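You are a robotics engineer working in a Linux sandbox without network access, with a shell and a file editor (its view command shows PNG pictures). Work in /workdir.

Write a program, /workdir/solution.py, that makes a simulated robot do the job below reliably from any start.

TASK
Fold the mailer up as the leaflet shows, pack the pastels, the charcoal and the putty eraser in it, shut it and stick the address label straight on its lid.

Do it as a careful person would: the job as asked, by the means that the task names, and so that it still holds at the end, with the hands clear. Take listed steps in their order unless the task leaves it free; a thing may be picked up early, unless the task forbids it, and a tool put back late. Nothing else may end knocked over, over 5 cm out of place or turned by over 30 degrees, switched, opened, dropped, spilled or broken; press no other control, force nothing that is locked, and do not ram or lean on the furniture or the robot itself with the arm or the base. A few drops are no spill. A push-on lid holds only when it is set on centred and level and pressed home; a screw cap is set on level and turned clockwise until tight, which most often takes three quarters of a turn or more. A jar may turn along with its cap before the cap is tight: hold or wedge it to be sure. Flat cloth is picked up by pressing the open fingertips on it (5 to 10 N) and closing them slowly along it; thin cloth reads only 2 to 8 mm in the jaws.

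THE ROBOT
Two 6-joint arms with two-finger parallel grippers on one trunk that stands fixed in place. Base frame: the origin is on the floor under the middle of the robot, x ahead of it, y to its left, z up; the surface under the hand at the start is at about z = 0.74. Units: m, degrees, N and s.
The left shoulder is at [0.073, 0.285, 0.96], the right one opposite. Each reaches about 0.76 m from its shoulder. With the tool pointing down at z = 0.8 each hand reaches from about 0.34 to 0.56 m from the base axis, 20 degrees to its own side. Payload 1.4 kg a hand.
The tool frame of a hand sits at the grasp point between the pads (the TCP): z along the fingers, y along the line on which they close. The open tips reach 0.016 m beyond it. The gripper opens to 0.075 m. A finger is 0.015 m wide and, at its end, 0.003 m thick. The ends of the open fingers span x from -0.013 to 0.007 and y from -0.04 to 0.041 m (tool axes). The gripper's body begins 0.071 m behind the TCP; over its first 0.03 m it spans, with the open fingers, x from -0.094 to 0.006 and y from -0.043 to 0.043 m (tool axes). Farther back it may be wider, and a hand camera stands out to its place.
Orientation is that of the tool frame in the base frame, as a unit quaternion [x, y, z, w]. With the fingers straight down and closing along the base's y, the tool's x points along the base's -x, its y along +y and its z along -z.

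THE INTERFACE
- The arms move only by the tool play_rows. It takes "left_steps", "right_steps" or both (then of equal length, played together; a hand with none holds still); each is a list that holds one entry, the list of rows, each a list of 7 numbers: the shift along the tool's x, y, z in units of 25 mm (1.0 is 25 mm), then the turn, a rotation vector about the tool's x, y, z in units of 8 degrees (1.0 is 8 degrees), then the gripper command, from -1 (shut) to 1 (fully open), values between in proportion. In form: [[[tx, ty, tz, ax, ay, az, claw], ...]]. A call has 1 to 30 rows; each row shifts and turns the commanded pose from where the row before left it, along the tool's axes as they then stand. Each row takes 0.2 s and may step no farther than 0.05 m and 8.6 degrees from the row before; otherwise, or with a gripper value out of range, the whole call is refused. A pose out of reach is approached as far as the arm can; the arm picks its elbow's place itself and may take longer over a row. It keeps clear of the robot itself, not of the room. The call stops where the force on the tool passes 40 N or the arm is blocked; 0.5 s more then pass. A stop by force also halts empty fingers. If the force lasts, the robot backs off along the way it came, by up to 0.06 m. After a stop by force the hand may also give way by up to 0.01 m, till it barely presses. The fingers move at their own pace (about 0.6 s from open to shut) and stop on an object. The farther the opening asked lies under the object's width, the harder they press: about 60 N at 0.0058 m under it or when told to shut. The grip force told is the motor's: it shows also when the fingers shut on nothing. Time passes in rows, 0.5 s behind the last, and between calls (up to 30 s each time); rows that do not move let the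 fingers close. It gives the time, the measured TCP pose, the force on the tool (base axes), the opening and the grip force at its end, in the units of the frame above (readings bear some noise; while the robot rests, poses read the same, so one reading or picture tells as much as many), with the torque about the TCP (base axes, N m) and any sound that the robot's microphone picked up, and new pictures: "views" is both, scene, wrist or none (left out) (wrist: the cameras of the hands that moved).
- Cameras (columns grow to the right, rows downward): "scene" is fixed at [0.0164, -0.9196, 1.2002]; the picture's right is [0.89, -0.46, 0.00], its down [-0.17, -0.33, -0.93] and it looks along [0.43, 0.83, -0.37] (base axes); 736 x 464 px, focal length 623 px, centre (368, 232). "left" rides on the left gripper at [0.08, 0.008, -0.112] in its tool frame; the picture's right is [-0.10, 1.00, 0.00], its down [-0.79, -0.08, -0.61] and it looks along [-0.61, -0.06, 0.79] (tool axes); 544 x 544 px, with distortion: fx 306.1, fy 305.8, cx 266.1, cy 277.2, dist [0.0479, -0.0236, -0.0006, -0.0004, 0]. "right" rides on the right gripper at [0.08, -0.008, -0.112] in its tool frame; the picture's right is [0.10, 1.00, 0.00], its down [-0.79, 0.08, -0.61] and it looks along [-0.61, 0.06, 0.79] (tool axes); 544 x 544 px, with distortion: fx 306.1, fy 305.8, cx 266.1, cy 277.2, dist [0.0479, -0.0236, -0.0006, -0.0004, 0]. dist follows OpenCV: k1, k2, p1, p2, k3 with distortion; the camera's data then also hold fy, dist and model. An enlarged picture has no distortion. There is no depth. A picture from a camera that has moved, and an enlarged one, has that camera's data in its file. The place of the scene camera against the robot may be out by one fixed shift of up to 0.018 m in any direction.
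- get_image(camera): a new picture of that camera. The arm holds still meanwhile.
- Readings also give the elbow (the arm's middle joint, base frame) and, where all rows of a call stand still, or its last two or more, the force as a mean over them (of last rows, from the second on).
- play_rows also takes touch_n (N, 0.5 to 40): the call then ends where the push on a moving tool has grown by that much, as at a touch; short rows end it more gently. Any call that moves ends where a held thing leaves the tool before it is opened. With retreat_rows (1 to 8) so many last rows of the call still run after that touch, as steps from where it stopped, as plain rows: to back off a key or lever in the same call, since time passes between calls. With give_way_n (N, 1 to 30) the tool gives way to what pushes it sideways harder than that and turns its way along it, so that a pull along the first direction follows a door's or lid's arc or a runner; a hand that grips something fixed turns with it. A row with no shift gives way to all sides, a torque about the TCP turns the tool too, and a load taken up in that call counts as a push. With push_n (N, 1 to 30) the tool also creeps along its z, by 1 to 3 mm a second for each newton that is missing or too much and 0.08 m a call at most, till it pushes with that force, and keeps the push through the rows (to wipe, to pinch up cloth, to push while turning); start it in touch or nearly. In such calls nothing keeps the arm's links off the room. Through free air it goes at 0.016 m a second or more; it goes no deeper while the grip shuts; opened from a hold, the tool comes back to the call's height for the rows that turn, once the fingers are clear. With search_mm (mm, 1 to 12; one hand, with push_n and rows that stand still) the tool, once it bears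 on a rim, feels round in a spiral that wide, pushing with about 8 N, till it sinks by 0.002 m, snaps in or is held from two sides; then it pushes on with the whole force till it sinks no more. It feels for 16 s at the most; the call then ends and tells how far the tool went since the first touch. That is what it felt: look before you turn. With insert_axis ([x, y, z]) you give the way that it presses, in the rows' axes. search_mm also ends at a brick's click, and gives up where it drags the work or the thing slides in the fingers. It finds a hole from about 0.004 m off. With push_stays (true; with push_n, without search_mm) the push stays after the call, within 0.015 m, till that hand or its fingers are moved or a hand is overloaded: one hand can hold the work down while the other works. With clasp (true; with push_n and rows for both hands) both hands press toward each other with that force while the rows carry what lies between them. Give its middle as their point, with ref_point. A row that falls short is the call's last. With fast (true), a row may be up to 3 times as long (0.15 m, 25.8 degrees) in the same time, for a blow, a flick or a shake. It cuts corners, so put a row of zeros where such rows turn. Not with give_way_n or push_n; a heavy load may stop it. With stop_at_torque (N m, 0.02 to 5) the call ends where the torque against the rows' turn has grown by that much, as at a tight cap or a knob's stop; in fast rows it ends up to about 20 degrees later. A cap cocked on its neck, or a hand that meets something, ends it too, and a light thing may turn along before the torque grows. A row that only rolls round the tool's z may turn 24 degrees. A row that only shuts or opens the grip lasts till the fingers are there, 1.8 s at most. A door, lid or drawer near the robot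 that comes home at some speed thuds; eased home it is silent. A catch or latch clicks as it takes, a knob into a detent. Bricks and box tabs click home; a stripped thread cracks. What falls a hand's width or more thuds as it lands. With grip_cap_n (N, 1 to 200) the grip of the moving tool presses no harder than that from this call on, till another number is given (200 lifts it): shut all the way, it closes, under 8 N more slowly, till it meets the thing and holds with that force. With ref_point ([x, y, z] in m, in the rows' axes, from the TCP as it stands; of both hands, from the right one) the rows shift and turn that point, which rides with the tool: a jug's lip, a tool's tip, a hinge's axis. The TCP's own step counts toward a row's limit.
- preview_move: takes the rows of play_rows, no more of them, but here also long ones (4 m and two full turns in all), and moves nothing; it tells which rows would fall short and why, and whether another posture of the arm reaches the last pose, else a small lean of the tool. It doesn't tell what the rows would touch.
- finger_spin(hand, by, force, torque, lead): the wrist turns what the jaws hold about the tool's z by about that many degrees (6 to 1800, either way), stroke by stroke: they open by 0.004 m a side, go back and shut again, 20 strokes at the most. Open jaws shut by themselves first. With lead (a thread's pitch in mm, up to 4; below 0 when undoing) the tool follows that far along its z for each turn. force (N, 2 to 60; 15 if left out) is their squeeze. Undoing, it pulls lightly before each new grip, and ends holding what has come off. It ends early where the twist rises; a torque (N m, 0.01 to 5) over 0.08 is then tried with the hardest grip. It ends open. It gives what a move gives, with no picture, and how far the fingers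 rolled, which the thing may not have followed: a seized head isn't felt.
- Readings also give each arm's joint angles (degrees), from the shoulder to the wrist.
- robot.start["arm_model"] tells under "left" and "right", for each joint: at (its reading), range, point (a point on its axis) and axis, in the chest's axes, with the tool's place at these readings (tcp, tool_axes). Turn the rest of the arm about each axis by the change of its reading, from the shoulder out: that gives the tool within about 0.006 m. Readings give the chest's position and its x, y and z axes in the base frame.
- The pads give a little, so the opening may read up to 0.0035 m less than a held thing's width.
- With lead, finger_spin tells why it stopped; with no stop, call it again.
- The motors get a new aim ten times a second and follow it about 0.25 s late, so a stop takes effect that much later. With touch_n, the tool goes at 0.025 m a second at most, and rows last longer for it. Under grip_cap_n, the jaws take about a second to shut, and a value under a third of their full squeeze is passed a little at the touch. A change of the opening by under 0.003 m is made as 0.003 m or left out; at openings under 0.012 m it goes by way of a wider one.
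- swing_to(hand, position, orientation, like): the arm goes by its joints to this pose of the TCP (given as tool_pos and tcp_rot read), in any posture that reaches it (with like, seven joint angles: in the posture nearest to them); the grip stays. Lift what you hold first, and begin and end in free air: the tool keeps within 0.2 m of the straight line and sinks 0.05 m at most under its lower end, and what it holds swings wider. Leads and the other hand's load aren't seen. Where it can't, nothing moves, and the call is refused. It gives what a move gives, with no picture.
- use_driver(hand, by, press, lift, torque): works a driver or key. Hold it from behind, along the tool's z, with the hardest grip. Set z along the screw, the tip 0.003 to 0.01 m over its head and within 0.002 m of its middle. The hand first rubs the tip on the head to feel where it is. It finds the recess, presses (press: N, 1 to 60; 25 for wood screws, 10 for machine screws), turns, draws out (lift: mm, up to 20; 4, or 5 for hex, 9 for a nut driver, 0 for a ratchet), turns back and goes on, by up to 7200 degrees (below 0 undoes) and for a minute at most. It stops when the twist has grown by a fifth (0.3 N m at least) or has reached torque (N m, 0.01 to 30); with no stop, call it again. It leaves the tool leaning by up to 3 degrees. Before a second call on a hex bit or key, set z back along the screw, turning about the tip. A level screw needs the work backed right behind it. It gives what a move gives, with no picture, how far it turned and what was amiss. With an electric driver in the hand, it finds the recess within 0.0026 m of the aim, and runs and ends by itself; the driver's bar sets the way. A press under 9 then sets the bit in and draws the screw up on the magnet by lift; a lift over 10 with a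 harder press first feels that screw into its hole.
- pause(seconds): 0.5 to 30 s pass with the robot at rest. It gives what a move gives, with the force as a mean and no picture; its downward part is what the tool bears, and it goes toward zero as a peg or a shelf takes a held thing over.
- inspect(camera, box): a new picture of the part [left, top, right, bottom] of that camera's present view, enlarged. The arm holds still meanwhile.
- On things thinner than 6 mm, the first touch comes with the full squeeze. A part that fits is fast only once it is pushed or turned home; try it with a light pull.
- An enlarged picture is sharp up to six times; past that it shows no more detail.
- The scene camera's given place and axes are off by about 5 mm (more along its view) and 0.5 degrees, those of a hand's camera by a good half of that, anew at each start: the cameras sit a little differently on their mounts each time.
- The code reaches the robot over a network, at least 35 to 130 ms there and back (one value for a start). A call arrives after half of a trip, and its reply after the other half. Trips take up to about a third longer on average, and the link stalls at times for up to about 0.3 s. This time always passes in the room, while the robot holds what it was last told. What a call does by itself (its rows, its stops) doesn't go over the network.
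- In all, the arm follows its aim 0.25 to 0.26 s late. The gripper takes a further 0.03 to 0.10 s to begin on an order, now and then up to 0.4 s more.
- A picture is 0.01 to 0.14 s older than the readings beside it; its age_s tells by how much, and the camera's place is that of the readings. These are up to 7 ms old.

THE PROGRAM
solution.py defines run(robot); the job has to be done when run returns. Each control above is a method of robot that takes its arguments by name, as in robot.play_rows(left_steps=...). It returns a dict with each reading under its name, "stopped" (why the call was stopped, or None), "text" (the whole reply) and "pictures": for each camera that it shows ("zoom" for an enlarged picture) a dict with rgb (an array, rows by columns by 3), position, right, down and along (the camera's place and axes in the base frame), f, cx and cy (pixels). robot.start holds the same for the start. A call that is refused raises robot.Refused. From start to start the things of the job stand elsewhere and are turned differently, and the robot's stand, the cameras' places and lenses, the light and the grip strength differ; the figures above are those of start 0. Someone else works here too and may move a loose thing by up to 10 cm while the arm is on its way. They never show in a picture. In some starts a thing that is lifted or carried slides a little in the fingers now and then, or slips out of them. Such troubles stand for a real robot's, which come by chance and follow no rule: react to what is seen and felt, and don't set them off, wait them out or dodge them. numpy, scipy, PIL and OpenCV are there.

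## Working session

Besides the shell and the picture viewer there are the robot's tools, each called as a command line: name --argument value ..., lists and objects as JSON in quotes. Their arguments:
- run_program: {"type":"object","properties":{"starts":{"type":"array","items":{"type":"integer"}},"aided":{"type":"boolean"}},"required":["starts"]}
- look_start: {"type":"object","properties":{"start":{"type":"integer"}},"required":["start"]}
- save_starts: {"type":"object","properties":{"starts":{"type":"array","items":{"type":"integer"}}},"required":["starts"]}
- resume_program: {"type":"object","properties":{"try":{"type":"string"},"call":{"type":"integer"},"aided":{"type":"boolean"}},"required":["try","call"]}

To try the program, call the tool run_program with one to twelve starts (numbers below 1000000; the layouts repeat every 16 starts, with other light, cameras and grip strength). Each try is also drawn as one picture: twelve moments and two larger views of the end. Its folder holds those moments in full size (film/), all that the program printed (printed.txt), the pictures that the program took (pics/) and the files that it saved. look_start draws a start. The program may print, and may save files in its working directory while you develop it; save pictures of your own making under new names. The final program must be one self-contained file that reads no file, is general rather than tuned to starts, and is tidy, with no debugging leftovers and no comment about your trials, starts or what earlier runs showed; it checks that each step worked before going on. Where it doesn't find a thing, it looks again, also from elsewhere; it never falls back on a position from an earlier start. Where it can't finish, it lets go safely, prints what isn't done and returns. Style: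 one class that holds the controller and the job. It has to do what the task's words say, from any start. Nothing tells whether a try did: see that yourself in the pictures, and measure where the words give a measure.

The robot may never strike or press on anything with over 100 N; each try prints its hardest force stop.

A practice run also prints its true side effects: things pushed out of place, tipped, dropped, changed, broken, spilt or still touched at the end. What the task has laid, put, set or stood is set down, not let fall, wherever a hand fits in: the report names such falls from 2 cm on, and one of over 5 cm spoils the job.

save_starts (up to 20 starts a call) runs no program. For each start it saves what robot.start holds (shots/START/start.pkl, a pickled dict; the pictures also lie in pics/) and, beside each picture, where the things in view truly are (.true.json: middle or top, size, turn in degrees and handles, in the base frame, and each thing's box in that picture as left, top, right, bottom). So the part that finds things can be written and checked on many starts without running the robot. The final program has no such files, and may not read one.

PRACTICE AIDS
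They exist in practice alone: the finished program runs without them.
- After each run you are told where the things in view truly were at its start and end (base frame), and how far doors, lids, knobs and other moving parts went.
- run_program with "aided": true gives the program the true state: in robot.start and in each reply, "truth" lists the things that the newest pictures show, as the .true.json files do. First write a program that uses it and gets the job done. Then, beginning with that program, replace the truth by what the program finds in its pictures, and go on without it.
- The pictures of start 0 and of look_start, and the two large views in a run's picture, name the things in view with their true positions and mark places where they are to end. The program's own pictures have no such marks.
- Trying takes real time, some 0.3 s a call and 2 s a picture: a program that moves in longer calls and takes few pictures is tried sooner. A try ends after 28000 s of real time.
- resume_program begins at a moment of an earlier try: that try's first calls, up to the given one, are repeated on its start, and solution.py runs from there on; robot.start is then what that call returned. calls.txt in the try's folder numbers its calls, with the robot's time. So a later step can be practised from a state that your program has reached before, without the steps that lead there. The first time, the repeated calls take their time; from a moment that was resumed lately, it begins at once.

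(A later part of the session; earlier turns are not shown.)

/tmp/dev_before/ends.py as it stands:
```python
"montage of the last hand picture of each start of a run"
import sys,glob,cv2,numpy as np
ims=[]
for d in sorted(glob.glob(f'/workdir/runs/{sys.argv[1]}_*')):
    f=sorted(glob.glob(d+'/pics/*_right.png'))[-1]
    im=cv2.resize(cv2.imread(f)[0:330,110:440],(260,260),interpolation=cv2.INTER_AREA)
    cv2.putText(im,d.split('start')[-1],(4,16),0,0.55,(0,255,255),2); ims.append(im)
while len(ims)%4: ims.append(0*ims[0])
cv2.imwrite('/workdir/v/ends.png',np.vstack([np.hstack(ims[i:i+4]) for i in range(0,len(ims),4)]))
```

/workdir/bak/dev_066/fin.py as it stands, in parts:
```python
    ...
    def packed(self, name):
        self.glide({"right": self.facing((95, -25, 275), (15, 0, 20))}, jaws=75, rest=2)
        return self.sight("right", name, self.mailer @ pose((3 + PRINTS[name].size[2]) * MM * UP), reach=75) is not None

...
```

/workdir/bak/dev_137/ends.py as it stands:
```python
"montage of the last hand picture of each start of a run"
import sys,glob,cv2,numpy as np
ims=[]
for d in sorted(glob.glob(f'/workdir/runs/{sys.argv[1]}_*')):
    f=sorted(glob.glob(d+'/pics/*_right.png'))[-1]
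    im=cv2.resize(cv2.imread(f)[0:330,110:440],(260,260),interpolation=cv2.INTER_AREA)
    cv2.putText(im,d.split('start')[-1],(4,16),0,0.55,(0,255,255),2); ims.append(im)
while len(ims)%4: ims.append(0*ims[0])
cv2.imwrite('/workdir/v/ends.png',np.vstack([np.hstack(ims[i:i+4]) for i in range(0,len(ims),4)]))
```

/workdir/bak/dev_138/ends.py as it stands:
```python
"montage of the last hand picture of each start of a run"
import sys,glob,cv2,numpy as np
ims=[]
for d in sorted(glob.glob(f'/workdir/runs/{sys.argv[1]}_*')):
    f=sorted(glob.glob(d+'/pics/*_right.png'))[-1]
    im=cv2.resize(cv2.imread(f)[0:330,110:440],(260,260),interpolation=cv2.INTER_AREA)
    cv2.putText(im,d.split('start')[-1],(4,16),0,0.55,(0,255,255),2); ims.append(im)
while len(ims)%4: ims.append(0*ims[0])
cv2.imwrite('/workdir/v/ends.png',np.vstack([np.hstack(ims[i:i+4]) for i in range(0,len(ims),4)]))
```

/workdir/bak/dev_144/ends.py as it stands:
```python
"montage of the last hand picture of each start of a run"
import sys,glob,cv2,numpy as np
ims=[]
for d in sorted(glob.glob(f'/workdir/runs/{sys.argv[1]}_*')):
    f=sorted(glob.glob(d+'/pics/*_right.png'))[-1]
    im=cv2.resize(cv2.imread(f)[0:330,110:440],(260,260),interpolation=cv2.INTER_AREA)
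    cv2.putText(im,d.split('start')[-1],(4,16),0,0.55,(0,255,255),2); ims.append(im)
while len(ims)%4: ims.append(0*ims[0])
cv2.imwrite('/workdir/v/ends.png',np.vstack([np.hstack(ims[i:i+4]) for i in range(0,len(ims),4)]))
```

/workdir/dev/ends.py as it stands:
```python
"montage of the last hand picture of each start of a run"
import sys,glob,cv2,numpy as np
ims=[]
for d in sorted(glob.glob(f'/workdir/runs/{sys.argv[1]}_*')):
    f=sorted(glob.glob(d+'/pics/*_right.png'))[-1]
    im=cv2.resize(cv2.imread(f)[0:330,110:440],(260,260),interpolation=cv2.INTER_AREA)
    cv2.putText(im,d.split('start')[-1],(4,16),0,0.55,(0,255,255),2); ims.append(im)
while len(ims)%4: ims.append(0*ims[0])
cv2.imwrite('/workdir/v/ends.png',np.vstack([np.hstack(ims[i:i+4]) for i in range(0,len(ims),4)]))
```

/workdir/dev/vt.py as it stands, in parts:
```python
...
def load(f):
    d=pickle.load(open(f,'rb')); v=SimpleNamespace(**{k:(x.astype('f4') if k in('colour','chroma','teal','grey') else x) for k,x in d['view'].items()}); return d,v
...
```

View /workdir/v/ends.png

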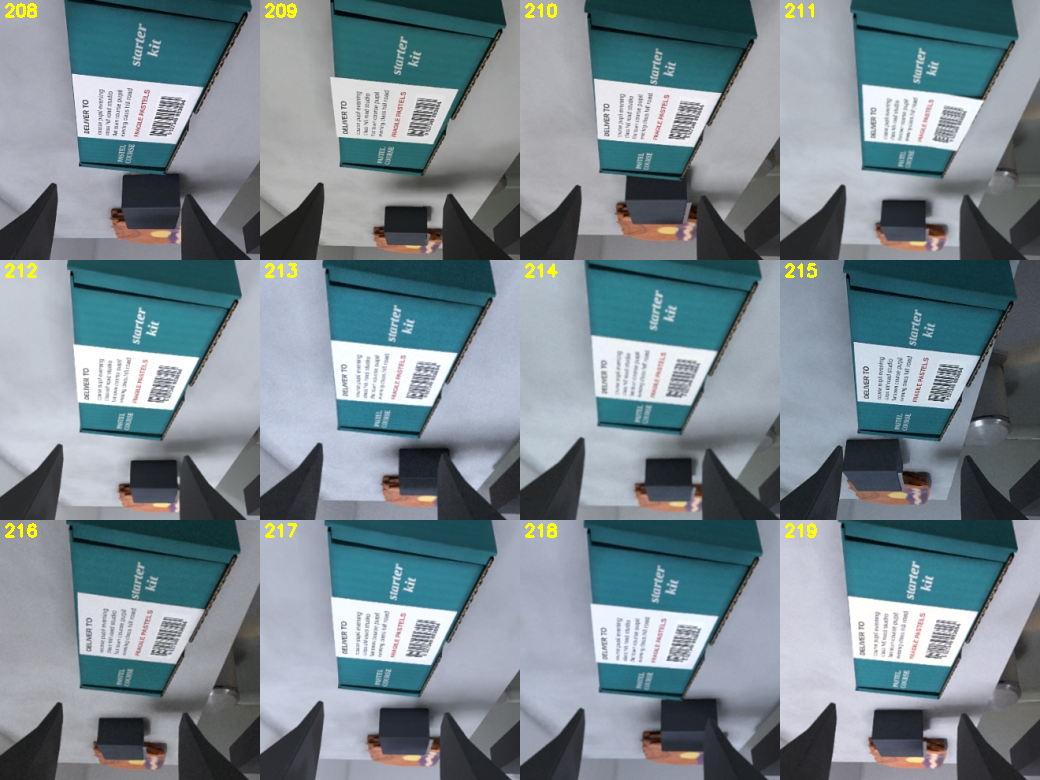

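View /workdir/runs/144_start216/film.png

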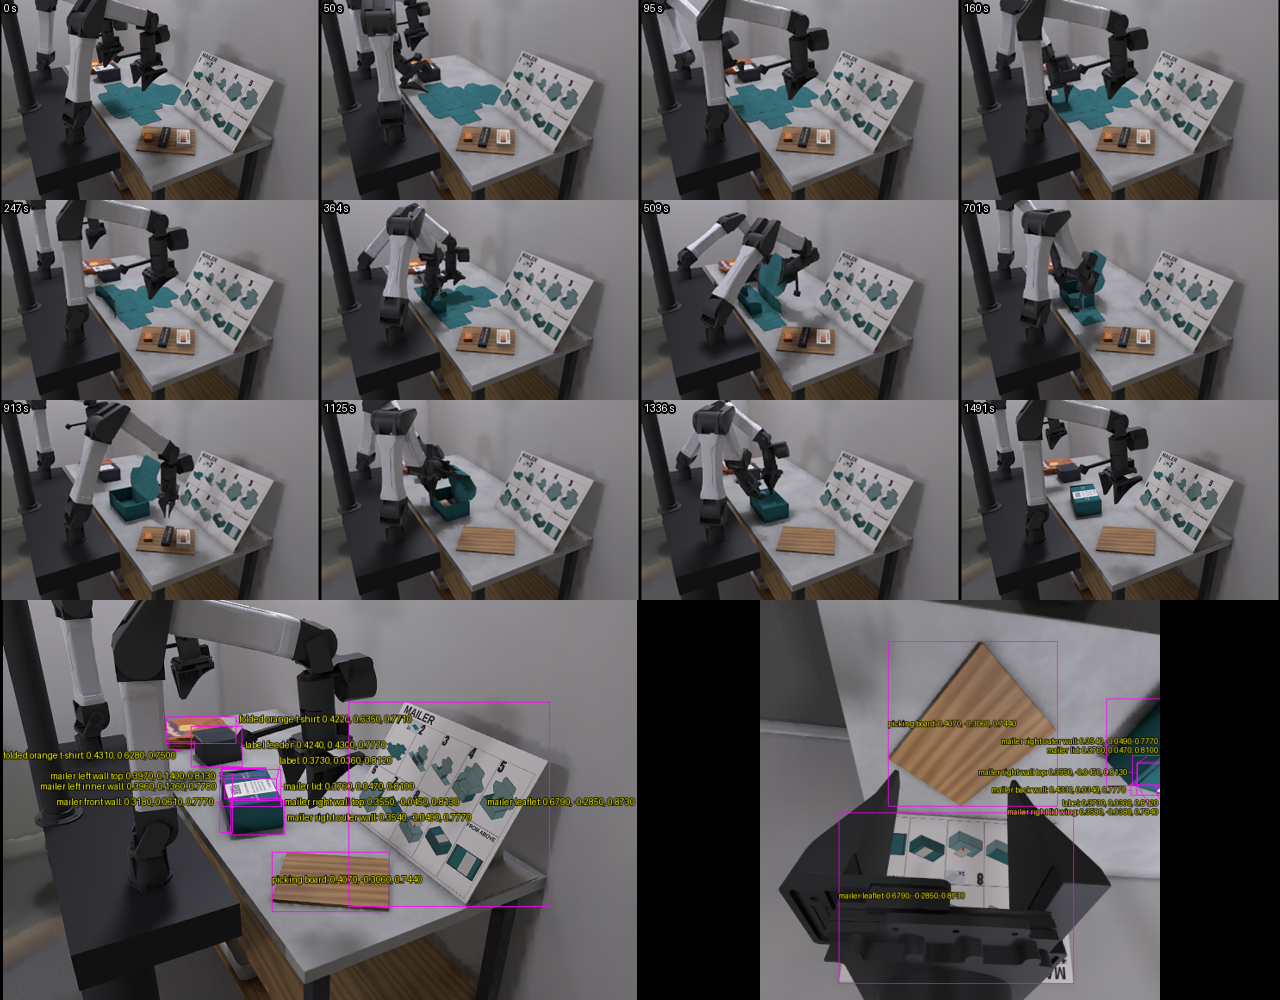

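```bash
cd /workdir && grep -n "    def " solution.py | sed -n 1,200p | awk '{print $1,$3}' | cut -d'(' -f1 | tr '\n' ' '; echo; sed -n "$(grep -n 'def pack' solution.py | head -1 | cut -d: -f1),+75p" solution.py; ls runs/144_start208/pics | tail -70 | tr '\n' ' '
```

```text
126: mirrored 541: state 719: __init__ 739: joints 742: read_pose 745: gap 748: force 751: hand 756: posed 759: tip 763: take 775: attach 779: aim_at 782: resync 788: at 792: posture 798: pressing 806: move 840: after_halt 853: plan 861: rows 867: glide 874: can_reach 883: jaws 886: ease_grip 894: rise 897: park 909: settle 919: look 932: facing 937: locate 953: side_view 957: sight 962: search 973: survey 990: calibrate 998: residual 1019: crease 1026: hover 1029: hold 1036: lift_off 1042: toward_pin 1048: drag 1074: at_home 1078: slide_home 1087: pry 1097: rolled 1136: hook 1141: behind 1170: turning 1175: withdraw 1181: fold 1206: dwell 1210: held 1215: pinch 1224: against 1231: push_round 1254: pinch_front 1259: clamp 1275: release 1290: leave 1296: square_up 1307: work_at 1311: front_wall 1331: fold_ear 1341: front_ear 1344: turned 1353: back_wall 1384: level_floor 1391: catch_lid 1396: take_lid 1406: propping 1415: prop 1428: true_up 1441: back_ear 1444: turned 1451: beside 1456: trace 1461: raise_side 1476: crease_side 1485: roll_side 1491: seat_side 1506: side_wall 1517: press_side 1526: reseat_side 1537: side 1574: lock 1580: bending 1591: between 1597: carry 1604: fold_tuck 1617: squeeze_wing 1622: fork 1646: fold_wing 1653: spot 1658: tuck_in 1662: on_tuck 1665: lever 1668: bending 1671: pusher 1675: backer 1680: bend 1722: shut 1740: present_tray 1747: grip_for 1760: feel_down 1767: take_hold 1781: make_room 1790: room 1804: put_in 1811: check_hold 1832: pack 1847: nudge_back 1858: find_label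 1864: on_label 1868: take_label 1870: by 1891: lay_label 1893: holding 1922: over_lid 1927: dab 1932: label_on_lid 1936: stick_label 1944: press_label 1960: stand_back 1968: let_go 1979: look_again 1988: tried 1996: attempt 2006: steps 2027: run 
    def pack(self, name):
        h, height = "right", PRINTS[name].size[2] * MM
        if not self.at_home(35):
            self.present_tray()
        top = self.search(h, name, GOODS_PLACES, BOARD + height)
        if top is not None and (np.abs(inv(self.mailer) @ top)[:2, 3] > (0.095, 0.06)).any():
            self.put_in(name, top)
        self.side_view(h, lid=(-45, 15))
        self.glide({h: self.facing((95, -25, 275), (15, 0, 20))}, jaws=75, rest=2)
        top = self.sight(h, name, self.mailer @ pose((CARD + height) * UP), least=0.45, reach=70)
        require(top is not None, f"the {name} can't be seen in the mailer")
        x, y = (inv(self.mailer) @ top)[:2, 3] / MM
        if name == "charcoal" and -4 < y < 32:
            self.nudge_back(x, y - PRINTS[name].size[1] / 2)

    def nudge_back(self, x, face):
        """Slides what has been set down to the back wall, which leaves the front of the floor free."""
        h, R = "right", ry(8) @ down(0)
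        self.hover(h, (x, face - 15), R, jaws=0)
        self.move({h: self.at((x, face - 15, 32), R)}, rest=1)
        self.move({h: [self.at((x, face - 15, 9), R), self.at((x, 23, 9), R)]}, speed=0.04, rest=1)
        self.move({h: [self.at((x, 0, z), R) for z in (20, 130)]})
        self.side_view(h, lid=(-45, 15))

    # ------------------------------------------------------------ the label

    def find_label(self):
        places = LABEL_PLACES if self.label is None else [self.label[:2, 3]] + LABEL_PLACES
        label = self.search("left", "label", places, FEEDER, swing=24)
        require(label is not None, "the label can't be found")
        self.label = label

    def on_label(self, pitch=46, twist=0):
        """How the left hand is turned on the label: where that lies near the robot's body, it leans away from this."""
        return rx(pitch) @ rz(twist) @ ry(np.interp(self.label[0, 3], (0.315, 0.34), (-38, -30))) @ down(0)

    def take_label(self):
        """Pinches the end that overhangs the feeder and lifts the label off."""
        def by(y, z, steeper=0):
            return self.label @ hand_at(np.array([-4, y, z]) * MM, self.on_label(pitch - steeper, twist), CORNER)

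        way_in = (-36, 70, 6), (-43, 34, 6), (-45, 14, 6), (-37, 0)
        self.find_label()
        self.jaws("left", 50, rest=1)
        for pitch, twist in LABEL_GRIPS:
            if self.can_reach("left", *(shifted(by(*row), (-5 * MM, 0, 0)) for row in way_in)):
                break
        self.glide({"left": by(*way_in[0])})
        self.move({"left": by(*way_in[1])}, speed=0.08, rest=2)
        seen = fit_label(self.look("left"), [self.label], np.array([10 * MM] * 3 + [0.04] * 3))
        require(seen is not None, "the label isn't where it was seen")
        self.label = shifted(self.label, apply(seen, (0, -0.04, 0)) - apply(self.label, (0, -0.04, 0)))
        self.move({"left": [by(*row) for row in way_in[2:]]}, speed=0.05, rest=1)
        self.settle("left", self.goal["left"], within=1.5 * MM, tries=2)
        self.jaws("left", 40)
        self.set_down = "left", by(-38, 14)
        self.move({"left": [by(-37, 3), by(-37, 10)]}, jaws=[18, 0], speed=0.01, rest=3)
        self.move({"left": [by(-34, 35), by(-20, 80), by(-10, 125)]}, speed=0.05)

    def lay_label(self):
        """Measures how the label hangs in the fingers, sets its far edge on the lid and lays it down from there."""
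        def holding(y, z):
            return self.at((7, y, 72 + z), self.on_label(), CORNER)

        pinched = inv(holding(0, 0)) @ self.mailer @ pose(np.array([11, 0, 72]) * MM, rx(-54.5))
        hangs = [pinched @ pose(R=rz(angle)) @ pose((0, 37 * MM, 0)) for angle in (0, -12, 12, -24, 24)]
        spread = np.array([6 * MM, 5 * MM, 2 * MM, 0.04, 0.02, 0.12])
        self.glide({"left": holding(-25, 125)})
        for y in (-25, -10, -35):
            self.move({"left": holding(y, 92)}, speed=0.06, rest=3)
            seen = fit_label(self.look("right"), [self.hand("left") @ T for T in hangs], spread, free=84)
            if seen is not None:
                break
        require(seen is not None, "the label isn't in the fingers")
        slip = inv(self.hand("left") @ hangs[0]) @ seen
        mend = hangs[0] @ inv(flat_pose(*slip[:2, 3], yaw_of(slip), 0)) @ inv(hangs[0])
391_right.json 391_right.png 394_right.json 394_right.png 414_right.json 414_right.png 416_right.json 416_right.png 422_right.json 422_right.png 424_right.json 424_right.png 427_right.json 427_right.png 430_right.json 430_right.png 452_right.json 452_right.png 454_right.json 454_right.png 456_right.json 456_right.png 458_right.json 458_right.png 462_right.json 462_right.png 468_right.json 468_right.png 470_right.json 470_right.png 474_right.json 474_right.png 495_right.json 495_right.png 497_right.json 497_right.png 515_right.json 515_right.png 517_right.json 517_right.png 529_right.json 529_right.png 542_left.json 542_left.png 552_left.json 552_left.png 558_right.json 558_right.png 566_right.json 566_right.png 569_left.json 569_left.png 581_right.json 581_right.png 583_right.json 583_right.png 595_right.json 595_right.png 597_right.json 597_right.png 598_right.json 598_right.png 600_left.json 600_left.png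 605_left.json 605_left.png 614_right.json 614_right.png 683_right.json 683_right.png 
```

```bash
cd /workdir && head -5 runs/144_start208/calls.txt | cut -c1-250; cat runs/144_start216/printed.txt | cut -c1-200
```

```text
1 0.8 s play_rows
2 4.0 s play_rows
3 6.7 s play_rows
4 6.8 s get_image
5 11.2 s play_rows
Trouble: stopped in row 1 (left hand): the force on the tool passed its limit at 40 N (the readings are from after the stop); the commanded pose is now the measured one
Trouble: stopped in row 3 (left hand): the force on the tool passed its limit at 40 N (the readings are from after the stop); the commanded pose is now the measured one
Trouble: the fingers don't hold the charcoal
Trouble: the fingers don't hold the charcoal
The mailer is folded, packed, shut and labelled.
```

```bash
cd /workdir && cat runs/144_start208/pics/458_right.json; cat > dev/packed.py <<'E'
"montage of the last look down into the tray of each start of a run"
import sys,glob,cv2,json,numpy as np
ims=[]
for d in sorted(glob.glob(f'/workdir/runs/{sys.argv[1]}_*')):
    best=None
    for f in sorted(glob.glob(d+'/pics/*_right.json')):
        j=json.load(open(f)); p=j['position']; a=j['along']
        if abs(p[2]-1.015)<0.02 and a[2]<-0.92 and -0.16<p[1]<0.06 and a[1]>0.1: best=f
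    im=cv2.resize(cv2.imread(best[:-4]+'png')[90:450,90:450],(300,300),interpolation=cv2.INTER_AREA)
    cv2.putText(im,d.split('start')[-1]+' '+best.split('/')[-1][:3],(4,16),0,0.55,(0,255,255),2); ims.append(im)
while len(ims)%4: ims.append(0*ims[0])
cv2.imwrite('/workdir/v/packed.png',np.vstack([np.hstack(ims[i:i+4]) for i in range(0,len(ims),4)]))
E
python3 dev/packed.py 144
```

```text
{"position": [0.2508, -0.3716, 1.0494], "right": [-0.0574, 0.9983, -0.003], "down": [0.8859, 0.0524, 0.4609], "along": [0.4604, 0.0237, -0.8874], "f": 306.1, "cx": 266.1, "cy": 277.2, "fy": 305.8, "dist": [0.0479, -0.0236, -0.0006, -0.0004, 0], "model": "radial", "age_s": 0.032}Traceback (most recent call last):
  File "/workdir/dev/packed.py", line 9, in <module>
    im=cv2.resize(cv2.imread(best[:-4]+'png')[90:450,90:450],(300,300),interpolation=cv2.INTER_AREA)
                             ~~~~^^^^^
TypeError: 'NoneType' object is not subscriptable
```

View /workdir/v/packed.png

```text
The path /workdir/v/packed.png does not exist. Please provide a valid path.
```

```bash
cd /workdir && for n in 414 416 422 424 427 430 452 454 456 458 462 468 470 474 495 497 515 517 529; do python3 -c "
import json;j=json.load(open('runs/144_start208/pics/${n}_right.json'));print($n,j['position'],j['along'])"; done
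```

```text
414 [0.2919, -0.2821, 1.0138] [0.4633, 0.7724, -0.4344]
416 [0.3734, -0.1141, 1.0168] [0.1727, 0.6694, -0.7225]
422 [0.293, -0.2826, 1.0156] [0.4601, 0.7741, -0.435]
424 [0.3113, -0.3535, 1.0499] [0.6907, 0.038, -0.7221]
427 [0.3137, -0.3879, 1.0501] [0.7133, 0.0188, -0.7006]
430 [0.447, -0.5005, 0.9038] [-0.136, 0.681, -0.7196]
452 [0.2936, -0.277, 1.0158] [0.4724, 0.7679, -0.4326]
454 [0.3817, -0.1136, 1.0154] [0.1803, 0.6692, -0.721]
456 [0.3093, -0.352, 1.0499] [0.6783, 0.0341, -0.7339]
458 [0.2508, -0.3716, 1.0494] [0.4604, 0.0237, -0.8874]
462 [0.1919, -0.4379, 0.9013] [0.6995, 0.1796, -0.6917]
468 [0.3003, -0.2828, 1.0134] [0.477, 0.7659, -0.4311]
470 [0.309, -0.3522, 1.0495] [0.6931, 0.0373, -0.7199]
474 [0.2617, -0.4485, 0.9013] [0.6978, 0.1968, -0.6887]
495 [0.3014, -0.2802, 1.0145] [0.4629, 0.773, -0.4336]
497 [0.3854, -0.1124, 1.0165] [0.1707, 0.6706, -0.722]
515 [0.2896, -0.2855, 1.0142] [0.4701, 0.7698, -0.4317]
517 [0.2901, -0.284, 1.0139] [0.4666, 0.7725, -0.4308]
529 [0.2979, -0.2852, 1.015] [0.4477, 0.784, -0.4301]
```

```bash
cd /workdir && sed -i 's/a\[2\]<-0.92 and -0.16<p\[1\]<0.06 and a\[1\]>0.1/abs(a[2]+0.722)<0.03 and -0.18<p[1]<0.0 and a[1]>0.55/' dev/packed.py && python3 dev/packed.py 144
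```

```text
Traceback (most recent call last):
  File "/workdir/dev/packed.py", line 9, in <module>
    im=cv2.resize(cv2.imread(best[:-4]+'png')[90:450,90:450],(300,300),interpolation=cv2.INTER_AREA)
                             ~~~~^^^^^
TypeError: 'NoneType' object is not subscriptable
```

View /workdir/v/packed.png

```text
The path /workdir/v/packed.png does not exist. Please provide a valid path.
```

```bash
cd /workdir && for d in runs/144_*; do echo $d $(ls $d/pics/*_right.json | wc -l); done; python3 - <<'E'
import glob,json
for f in sorted(glob.glob('/workdir/runs/144_start209/pics/*_right.json'))[-30:]:
    j=json.load(open(f));print(f[-14:-11],j['position'],j['along'])
E
```

```text
runs/144_start208 59
runs/144_start209 46
runs/144_start210 52
runs/144_start211 48
runs/144_start212 49
runs/144_start213 49
runs/144_start214 49
runs/144_start215 56
runs/144_start216 59
runs/144_start217 53
runs/144_start218 53
runs/144_start219 47
342 [0.2666, -0.1357, 1.0173] [0.4441, 0.7672, -0.4626]
353 [0.2883, -0.2668, 1.0154] [0.4479, 0.7699, -0.4545]
355 [0.3076, -0.3593, 1.0537] [0.6492, 0.068, -0.7576]
358 [0.2981, -0.2597, 1.0558] [0.5774, 0.0683, -0.8137]
361 [0.2981, -0.2597, 1.0558] [0.5774, 0.0681, -0.8137]
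364 [0.3196, -0.3508, 0.9001] [0.2718, 0.6637, -0.6969]
384 [0.2883, -0.2627, 1.0143] [0.4385, 0.7741, -0.4565]
386 [0.3772, -0.1018, 1.0193] [0.1285, 0.656, -0.7438]
393 [0.2895, -0.2661, 1.0143] [0.4356, 0.7761, -0.456]
395 [0.307, -0.3594, 1.0542] [0.653, 0.0713, -0.754]
398 [0.3176, -0.2899, 1.0547] [0.6837, 0.0695, -0.7264]
401 [0.3947, -0.3947, 0.898] [0.2037, 0.6952, -0.6894]
422 [0.2926, -0.2628, 1.0158] [0.4355, 0.7751, -0.4578]
424 [0.3797, -0.1012, 1.0193] [0.1302, 0.6573, -0.7423]
426 [0.3077, -0.3585, 1.0558] [0.6369, 0.0675, -0.768]
430 [0.2105, -0.2172, 0.9068] [0.6691, -0.112, -0.7347]
449 [0.2916, -0.2644, 1.0149] [0.4359, 0.7769, -0.4546]
452 [0.3801, -0.1007, 1.02] [0.1301, 0.6558, -0.7436]
470 [0.289, -0.2657, 1.0156] [0.4431, 0.7735, -0.4532]
472 [0.2895, -0.266, 1.0154] [0.443, 0.7738, -0.4527]
482 [0.3016, -0.265, 1.0154] [0.414, 0.7885, -0.4548]
511 [0.2809, -0.2664, 1.0169] [0.4821, 0.747, -0.4577]
519 [0.289, -0.1187, 0.9446] [0.3318, 0.8738, -0.3557]
534 [0.2689, -0.2675, 1.0141] [0.467, 0.761, -0.4504]
536 [0.3343, -0.1052, 1.0036] [0.6571, 0.1761, -0.7329]
549 [0.236, -0.1955, 1.0173] [0.5862, 0.6648, -0.4631]
551 [0.3782, -0.1616, 1.0038] [0.1015, 0.9381, -0.331]
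552 [0.3782, -0.1616, 1.0038] [0.1011, 0.9382, -0.3309]
567 [0.3781, -0.1618, 1.0037] [0.1005, 0.9383, -0.3309]
635 [0.3738, -0.1634, 1.0023] [0.0949, 0.934, -0.3443]
```

```bash
cd /workdir && sed -i 's/abs(a\[2\]+0.722)<0.03/abs(a[2]+0.73)<0.08/; s/a\[1\]>0.55/a[1]>0.52 and a[0]<0.33/' dev/packed.py && python3 dev/packed.py 144
```

```text
(no output)
```

View /workdir/v/packed.png

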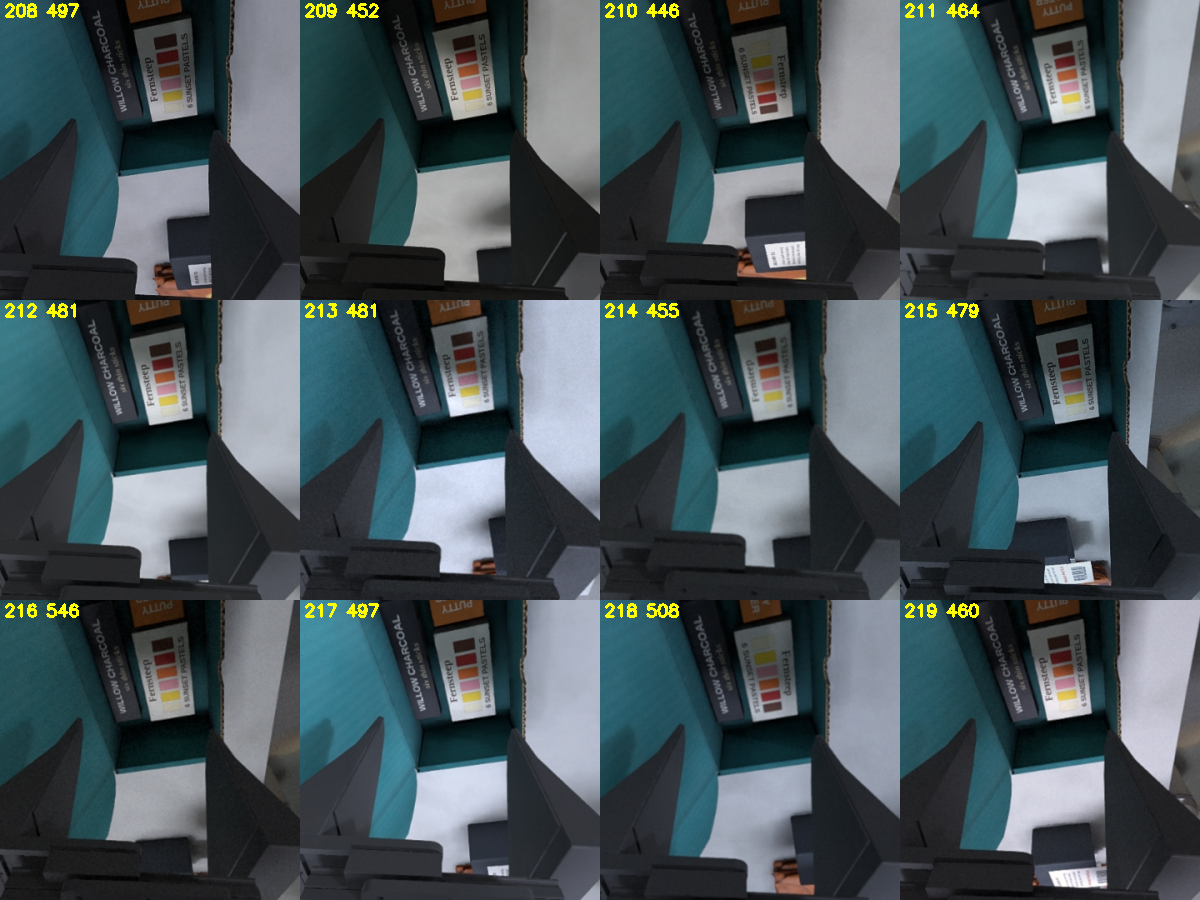

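```bash
cd /workdir && sed -n 1891,1978p solution.py; grep -n '"label"' solution.py | head -3
```

```text
    def lay_label(self):
        """Measures how the label hangs in the fingers, sets its far edge on the lid and lays it down from there."""
        def holding(y, z):
            return self.at((7, y, 72 + z), self.on_label(), CORNER)

        pinched = inv(holding(0, 0)) @ self.mailer @ pose(np.array([11, 0, 72]) * MM, rx(-54.5))
        hangs = [pinched @ pose(R=rz(angle)) @ pose((0, 37 * MM, 0)) for angle in (0, -12, 12, -24, 24)]
        spread = np.array([6 * MM, 5 * MM, 2 * MM, 0.04, 0.02, 0.12])
        self.glide({"left": holding(-25, 125)})
        for y in (-25, -10, -35):
            self.move({"left": holding(y, 92)}, speed=0.06, rest=3)
            seen = fit_label(self.look("right"), [self.hand("left") @ T for T in hangs], spread, free=84)
            if seen is not None:
                break
        require(seen is not None, "the label isn't in the fingers")
        slip = inv(self.hand("left") @ hangs[0]) @ seen
        mend = hangs[0] @ inv(flat_pose(*slip[:2, 3], yaw_of(slip), 0)) @ inv(hangs[0])
        way = [holding(y, z) @ mend for y, z in LAYING]
        self.move({"left": way[:2]}, speed=0.04, rest=2)
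        lag = apply(way[1], CORNER) - apply(self.hand("left"), CORNER)
        way = [shifted(T, lag) for T in way[2:] if self.over_lid(T)]
        self.move({"left": way}, speed=0.03, rest=1)
        self.set_down = None
        R = rx(5) @ ry(28) @ down(0)
        self.glide({"right": self.at((50, 30, 125), R)}, jaws=0)
        self.dab((5, 30), R)
        self.jaws("left", 16, rest=3)
        self.move({"left": [shifted(way[-1], self.mailer[:3, :3] @ k * MM) for k in ((0, -42, 2), (0, -48, 54))]}, speed=0.04)
        self.park("left")
        self.lift_off("right", height=90)

    def over_lid(self, T):
        """Whether a hand in this pose keeps clear of the shut mailer."""
        points = np.vstack([(hull[:, None] * u + hull * (1 - u)).reshape(-1, 3) for hull in hand_hulls(0.016) for u in (0.25, 0.5)])
        return not (np.abs(apply(inv(self.mailer) @ T, points)) < (0.098, 0.057, 0.069)).all(1).any()

    def dab(self, spot, R):
        z = 72 + 0.04 * spot[1] + 7 * abs(R[2, 0])
        self.move({"right": self.at((*spot, z + 12), R)}, speed=0.1)
        self.move({"right": [self.at((*spot, z - 1), R), self.pressing("right", (*spot, z), R, -9 * UP)]}, speed=0.05, rest=1)

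    def label_on_lid(self):
        self.glide({"right": self.facing((200, 20, 260), (13, 10, 85))}, jaws=75, rest=2)
        return self.sight("right", "label", self.mailer @ pose(72 * MM * UP), least=0.15, reach=40, swing=30)

    def stick_label(self):
        self.home = flat_pose(0.39, 0.04, -102)
        self.slide_home(75, 74, within=14)
        if self.label_on_lid() is None:
            self.tried(self.locate, "right")
            self.take_label()
            self.lay_label()

    def press_label(self):
        """Presses the label on from its far end to its near one, and checks how it lies."""
        R = rx(8) @ ry(12) @ down(0)
        self.glide({"right": self.at((11, 40, 100), R)}, jaws=0)
        for y in np.linspace(47.5, -47.5, 6):
            for x in (11, -13, 35):
                self.dab((x, y), R)
                self.move({"right": shifted(self.hand("right"), 10 * MM * UP)})
        self.lift_off("right", height=150)
        label = self.label_on_lid()
        require(label is not None, "the label isn't seen on the lid")
        require(abs(yaw_of(inv(self.mailer) @ label)) < 8, "the label lies askew")
        self.park("right")

    # ------------------------------------------------------------ the whole job

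    def stand_back(self, h):
        """Opens a hand a little and takes it up and away, leaning it as the arm's reach asks."""
        self.withdraw(h, opening=self.gap(h) / MM + 12, by=15)
        R = (inv(self.mailer) @ self.hand(h))[:3, :3]
        point = (self.tip(h) - 50 * R[:, 2]) * (1, 1, 0) + 175 * UP
        goals = [self.at(point, rx(lean) @ R) for lean in (0, 15, 30)]
        self.glide({h: max(goals, key=lambda T: min(any_inverse(self.chain[h], self.errors[h], T)[1], 3))})

    def let_go(self, keep=()):
        """Sets down what a hand carries and takes the hands clear, but for one that has a panel to `keep`."""
        if self.set_down:
            (h, T), self.set_down = self.set_down, None
            self.move({h: [shifted(T, max(0.0, self.goal[h][2, 3] - T[2, 3]) * UP), T]}, speed=0.08)
        for h in sorted(HANDS, key=lambda h: h in self.holding):
            if h not in self.holding and np.abs(self.aimed[h] - PARKED).max() > 1 and self.tip(h)[2] < 165:
                self.stand_back(h)
            if self.holding.get(h) not in keep or not MM < self.gap(h) < 9 * MM:
                self.release(h)

595:    "label": painted((76, 114, 0), (-44, 44, -52, 62, 50), (-44, 44, -52, -26, 120), (-38, 38, -57, 57, 190),
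642:    p, n = rim("label")
1860:        label = self.search("left", "label", places, FEEDER, swing=24)
```

```bash
cd /workdir && python3 - <<'E'
import cv2,glob,numpy as np
ims=[]
for s in (211,209,210):
    f=sorted(glob.glob(f'runs/144_start{s}/pics/*_right.png'))[-1]
    ims.append(cv2.resize(cv2.imread(f)[40:240,180:420],None,fx=2.2,fy=2.2,interpolation=cv2.INTER_CUBIC))
cv2.imwrite('v/lab3.png',np.hstack(ims))
E
ls v | grep -i leaf
```

```text
leaf.png
```

View /workdir/v/lab3.png

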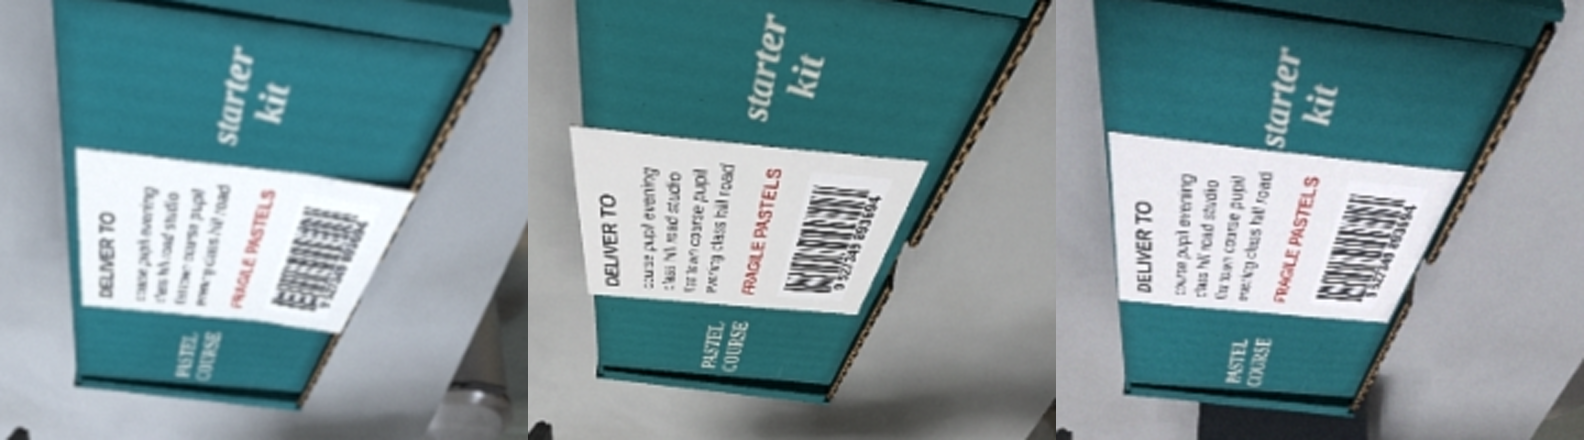

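```bash
cd /workdir && grep -n '#\|"""' solution.py | cut -c1-190; grep -n "print(" solution.py | cut -c1-150; python3 -m pyflakes solution.py 2>&1 | head; awk 'length>130' solution.py | wc -l
```

```text
1:"""Folds a flat mailer blank into a box, packs three things in it, shuts it and sticks the address label on its lid.
6:"""
24:# ---------------------------------------------------------------- geometry
78:    """Tool orientation with the fingers straight down and the camera's side toward that azimuth."""
89:    """Tool pose that puts the tool's point `local` on `point`."""
110:    """Points along an anticlockwise polygon, with their outward normals."""
121:# ---------------------------------------------------------------- the mailer
122:# Its frame lies on the table under the middle of its floor: y toward the lid,
123:# x to the right as seen from the front wall. A crease angle is 0 when flat.
178:    """What it takes (N m) to bend a crease from where it rests to this angle."""
184:    """A pinch on a panel's faces: the fingertips' place (mm), their way and the camera's side, on the flat blank."""
190:    """Points on the rim of the flat blank and of its slots, with tangents and outward directions."""
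209:# ---------------------------------------------------------------- the hand
228:    """Points along the edges of the shut fingers' lower half."""
239:    """Points on the fingers' outline as the hand's camera sees it, with tangents and outward directions."""
249:# ---------------------------------------------------------------- pictures
252:    """A picture without distortion and colour cast, with the channels that the finders use."""
283:    """Marks what these convex bodies (camera frame) cover as not to be used."""
293:    """Pixels of 3-D edge points (T: their frame in the camera's) and the outward normals there."""
303:    """Offset along each normal to the best rise (sign 1), fall (-1) or either (0), and its strength."""
319:    """Robust least squares with a Gaussian prior; returns the values, their information and the residuals."""
330:    """Pixels of a grid of places at height z."""
339:    """Rough place of the flat blank, and the share of it that the picture confirms."""
357:    """The flat blank's pose in the camera's frame, its information, and the share of its rim that fits."""
375:    """Where the camera sits on the hand, from the outline of the fingers in its pictures."""
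391:# ---------------------------------------------------------------- the arms
394:# An arm's errors: joint offsets, sag per N m of weight (joints 2 to 4), shift and tilt of its foot, shift of its hand.
410:    """The tool's pose, and a point on each joint's axis with that axis."""
433:    """As `inverse`, from postures that point the arm at the goal."""
444:    """Joint readings that bring the hand to `goal`, and how many degrees they stay within the joints' ends."""
459:# ---------------------------------------------------------------- the folded mailer in a picture
462:    """Points on every panel's outline: their panel, place, outward direction, and whether the edge is a cut one."""
479:    """The outline of each panel's face that is turned to the camera; T is the mailer's pose in the camera's frame."""
491:    """How far along the view each pixel's ray meets a panel other than its own."""
506:    """The rim's pixels and normals, and where on it the card's colour should be seen to end."""
518:    """How well the picture shows the mailer in this place and shape."""
533:    """The mailer's place and crease angles, and the share of its rim that the picture shows there.
535:    `doubt` gives the range to search for each crease that may stand anywhere; the `loose` ones are about known."""
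576:# ---------------------------------------------------------------- the goods and the label in a picture
579:    """A thing's size and its top's print at one pixel a millimetre; a patch is its x and y bounds and its colour."""
601:    """How well (up to 1) the stencil fits at each place, whatever shade or glare spreads over it."""
616:    """Where a thing's printed top lies in the plane of the pose `near`, and how well (up to 1) the picture shows it."""
635:    """Points round the edge of a thing's top, with their outward normals."""
641:    """The label's pose near one of the guesses, if the pale rim of its `free` length (mm) shows there."""
663:# ---------------------------------------------------------------- the job
668:# Where the mailer is sought, from where it should be: shifts (mm) and a turn.
673:# The ways of the fingertips that work on a side: their place across the mailer and above the table (mm), the hand's
674:# lean, the opening (mm), the push across and up (N), and the angles of the outer wall, the wall's top and the inner wall.
694:# The way of the fingertips that lay the label down: their place along the lid and above it (mm).
696:# The pitch and twist with which a hand can take the label, the best first; the later ones keep farther from the body.
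702:# For each of the goods: how far from its middle it is gripped (mm), with what force (N), and where in the mailer
703:# its left end is set down (mm).
708:    """A step has not had its effect."""
717:    """The controller of both arms, what is known of the mailer, and the steps of the job."""
737:    # ------------------------------------------------------------ readings
752:        """Where the hand truly is."""
760:        """A point of the hand in the mailer's frame, in millimetres."""
776:        """From now on the mailer is taken to move with this hand."""
786:    # ------------------------------------------------------------ motion
789:        """The hand's pose with its point `local` on `point` (mm) and turned by R, both in the mailer's frame."""
799:        """As `at`, but so far beyond that the soft joints push there with `force` and twist with `moment`."""
807:        """Takes each hand through its poses, in step with the other; `jaws` is the opening (mm), or one for each pose."""
841:        """Readies the hands to take up a move that has ended early, unless an arm has met something."""
868:        """Takes each hand by its joints to a pose or a posture."""
875:        """Whether the hand can glide to the first pose and go on through the others."""
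887:        """Lowers the squeeze on what the fingers hold; jaws that don't follow are opened a little and shut anew."""
898:        """Takes the hands out of the way, where one that has been halted gets an exact aim again."""
910:        """Shifts the command until the fingertips rest at `goal`."""
917:    # ------------------------------------------------------------ seeing
933:        """The hand's pose that shows `target` from `eye` (mm) in the part of the picture that the fingers leave free."""
938:        """Learns the mailer's place and shape from the hand's camera; the named creases may stand anywhere in a range."""
958:        """The pose of a thing's top, if the hand's camera shows it in the plane of `near`."""
963:        """Looks down at one place after another, and gives the pose of a thing's top as soon as it shows."""
974:        """Looks at the flat blank from many postures to learn where it and the hands truly are."""
991:        """Fits the arms' errors and the blank's place to the pictures of the flat blank."""
1017:    # ------------------------------------------------------------ ways to handle card
1020:        """A crease's frame (mm) in the mailer's: x along it, y toward its flap when flat, z to the inner side."""
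1030:        """Pins the mailer to the table with the shut fingertips."""
1037:        """Takes the load off the hands, then lifts them straight up."""
1043:        """The force, with its level part turned toward the finger that holds the mailer so that this won't spin."""
1049:        """Slides the mailer to `goal` under a fingertip of each hand, `across` from its middle and at that `level` (mm)."""
1088:        """Lifts a flat flap with one hand: a fingertip pins the card at the crease, the other squeezes the flap's
1089:        cut edge, and the hand rolls about the first."""
1137:        """Hooks the shut fingers behind the edge of a flap that stands a little up, and pulls it up to `end`."""
1171:        """Moves the hands while the creases pass through these states."""
1176:        """Unloads a hand, opens it and draws it back along its fingers."""
1182:        """Gets under a flap that stands a little up and carries it round to the angle `end`."""
1207:        """Holds still while a fold sets."""
1211:        """The hand's pose in the mailer's frame (mm) when it has `grip` and the creases stand at `angles`."""
1216:        """Comes down along a flap and takes it by its faces, which sets its crease to `angles`."""
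1225:        """Where the shut fingertips are when they lie against a flap's outer face at `spot` of the flat blank."""
1232:        """Pushes a flap that stands in the air round its crease and holds it there till the fold has set."""
1260:        """Holds the mailer by its front wall, slides it to its working place and presses it to the table."""
1276:        """Has these hands let go of the front wall or the lid and stand back."""
1294:    # ------------------------------------------------------------ the steps
1297:        """Lays the blank square between the label feeder and the goods; one whose lid would catch on the leaflet is
1298:        turned short of it first."""
1332:        """Bends an ear so far that it springs back to nearly square."""
1354:        """One hand pulls the wall upright by its ear; the other then takes the lid by a wing and bends the wall over."""
1385:        """Presses the floor to the table, as a blank with a bent back crease may rock over onto its lid."""
1407:        """The pose in which a hand that pinches the lid holds the back wall at an angle and presses it to the table."""
1416:        """Holds the mailer by its lid, with the back wall upright, and slides it to its working place."""
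1429:        """Looks at the back wall, which the other hand holds, and has that hand set it upright."""
1452:        """A pose over a side; in a `deep` one the whole inner wall fits between the fingers."""
1462:        """Pries the side's end up, gets a finger behind it and swings the whole side up."""
1477:        """Pinches the side down to the crease at its top and bends it there, so that it will fold at both creases."""
1486:        """One finger rolls the inner wall over the ears while the other backs the outer wall."""
1492:        """Squeezes the inner wall against the outer one and rubs it down, which takes its tabs into their slots."""
1527:        """Rubs a side down once more whose tabs haven't been heard, if it still stands."""
1538:        """Folds a back ear in and rolls that side over its ears, while the other hand holds the mailer."""
1578:    # ------------------------------------------------------------ the lid's flaps
1581:        """The pose in which a hand that pinches a flap of the lid holds the creases at `angles` against their spring."""
1592:        """The states through which the creases pass on their way to these angles."""
1598:        """Takes pinched flaps of the lid, and the lid by them, to these angles."""
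1618:        """One finger pushes the wing round while the other comes to back the lid, and the two squeeze the fold."""
1654:        """A place (mm) on a panel's outer face, and the way into the panel there."""
1659:        """One hand presses the lid down while the other bends the tuck flap in behind the front wall."""
1738:    # ------------------------------------------------------------ the goods
1741:        """Slides the open mailer to where the right hand can load it."""
1748:        """A grip that the right hand can take with the thing in view: its turn on the thing's top, the hand's pose in
1749:        that turned frame, and the thing's size along and across the fingers."""
1761:        """Lowers the fingertips until they, or what they hold, touch down at about this level, and takes the load off."""
1768:        """Shuts the fingers on a thing's sides, so far (mm) `beyond` the grip's place, and gives the hand's pose."""
1782:        """Where other goods lie too near a thing for the fingers, slides it away by a free end; gives its top's new pose."""
1805:        """Carries a thing over the mailer's side and sets it on the floor, the hand leaning away from the nearer wall."""
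1848:        """Slides what has been set down to the back wall, which leaves the front of the floor free."""
1856:    # ------------------------------------------------------------ the label
1865:        """How the left hand is turned on the label: where that lies near the robot's body, it leans away from this."""
1869:        """Pinches the end that overhangs the feeder and lifts the label off."""
1892:        """Measures how the label hangs in the fingers, sets its far edge on the lid and lays it down from there."""
1923:        """Whether a hand in this pose keeps clear of the shut mailer."""
1945:        """Presses the label on from its far end to its near one, and checks how it lies."""
1958:    # ------------------------------------------------------------ the whole job
1961:        """Opens a hand a little and takes it up and away, leaning it as the arm's reach asks."""
1969:        """Sets down what a hand carries and takes the hands clear, but for one that has a panel to `keep`."""
1980:        """Finds the mailer anew, and how the creases that were last worked on stand."""
2007:        """The job: each step's name, its method and the creases that it works on."""
615:def find_print(view, name, near, reach=200, swing=180):
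959:        top, score = find_print(self.look(h), name, near, **search)
1993:            print("Trouble:", trouble)
2031:                print("Not done:", "; ".join(name for name, _, _ in self.steps()[i:]))
2033:        print("The mailer is folded, packed, shut and labelled.")
python3.13: No module named pyflakes
3
```

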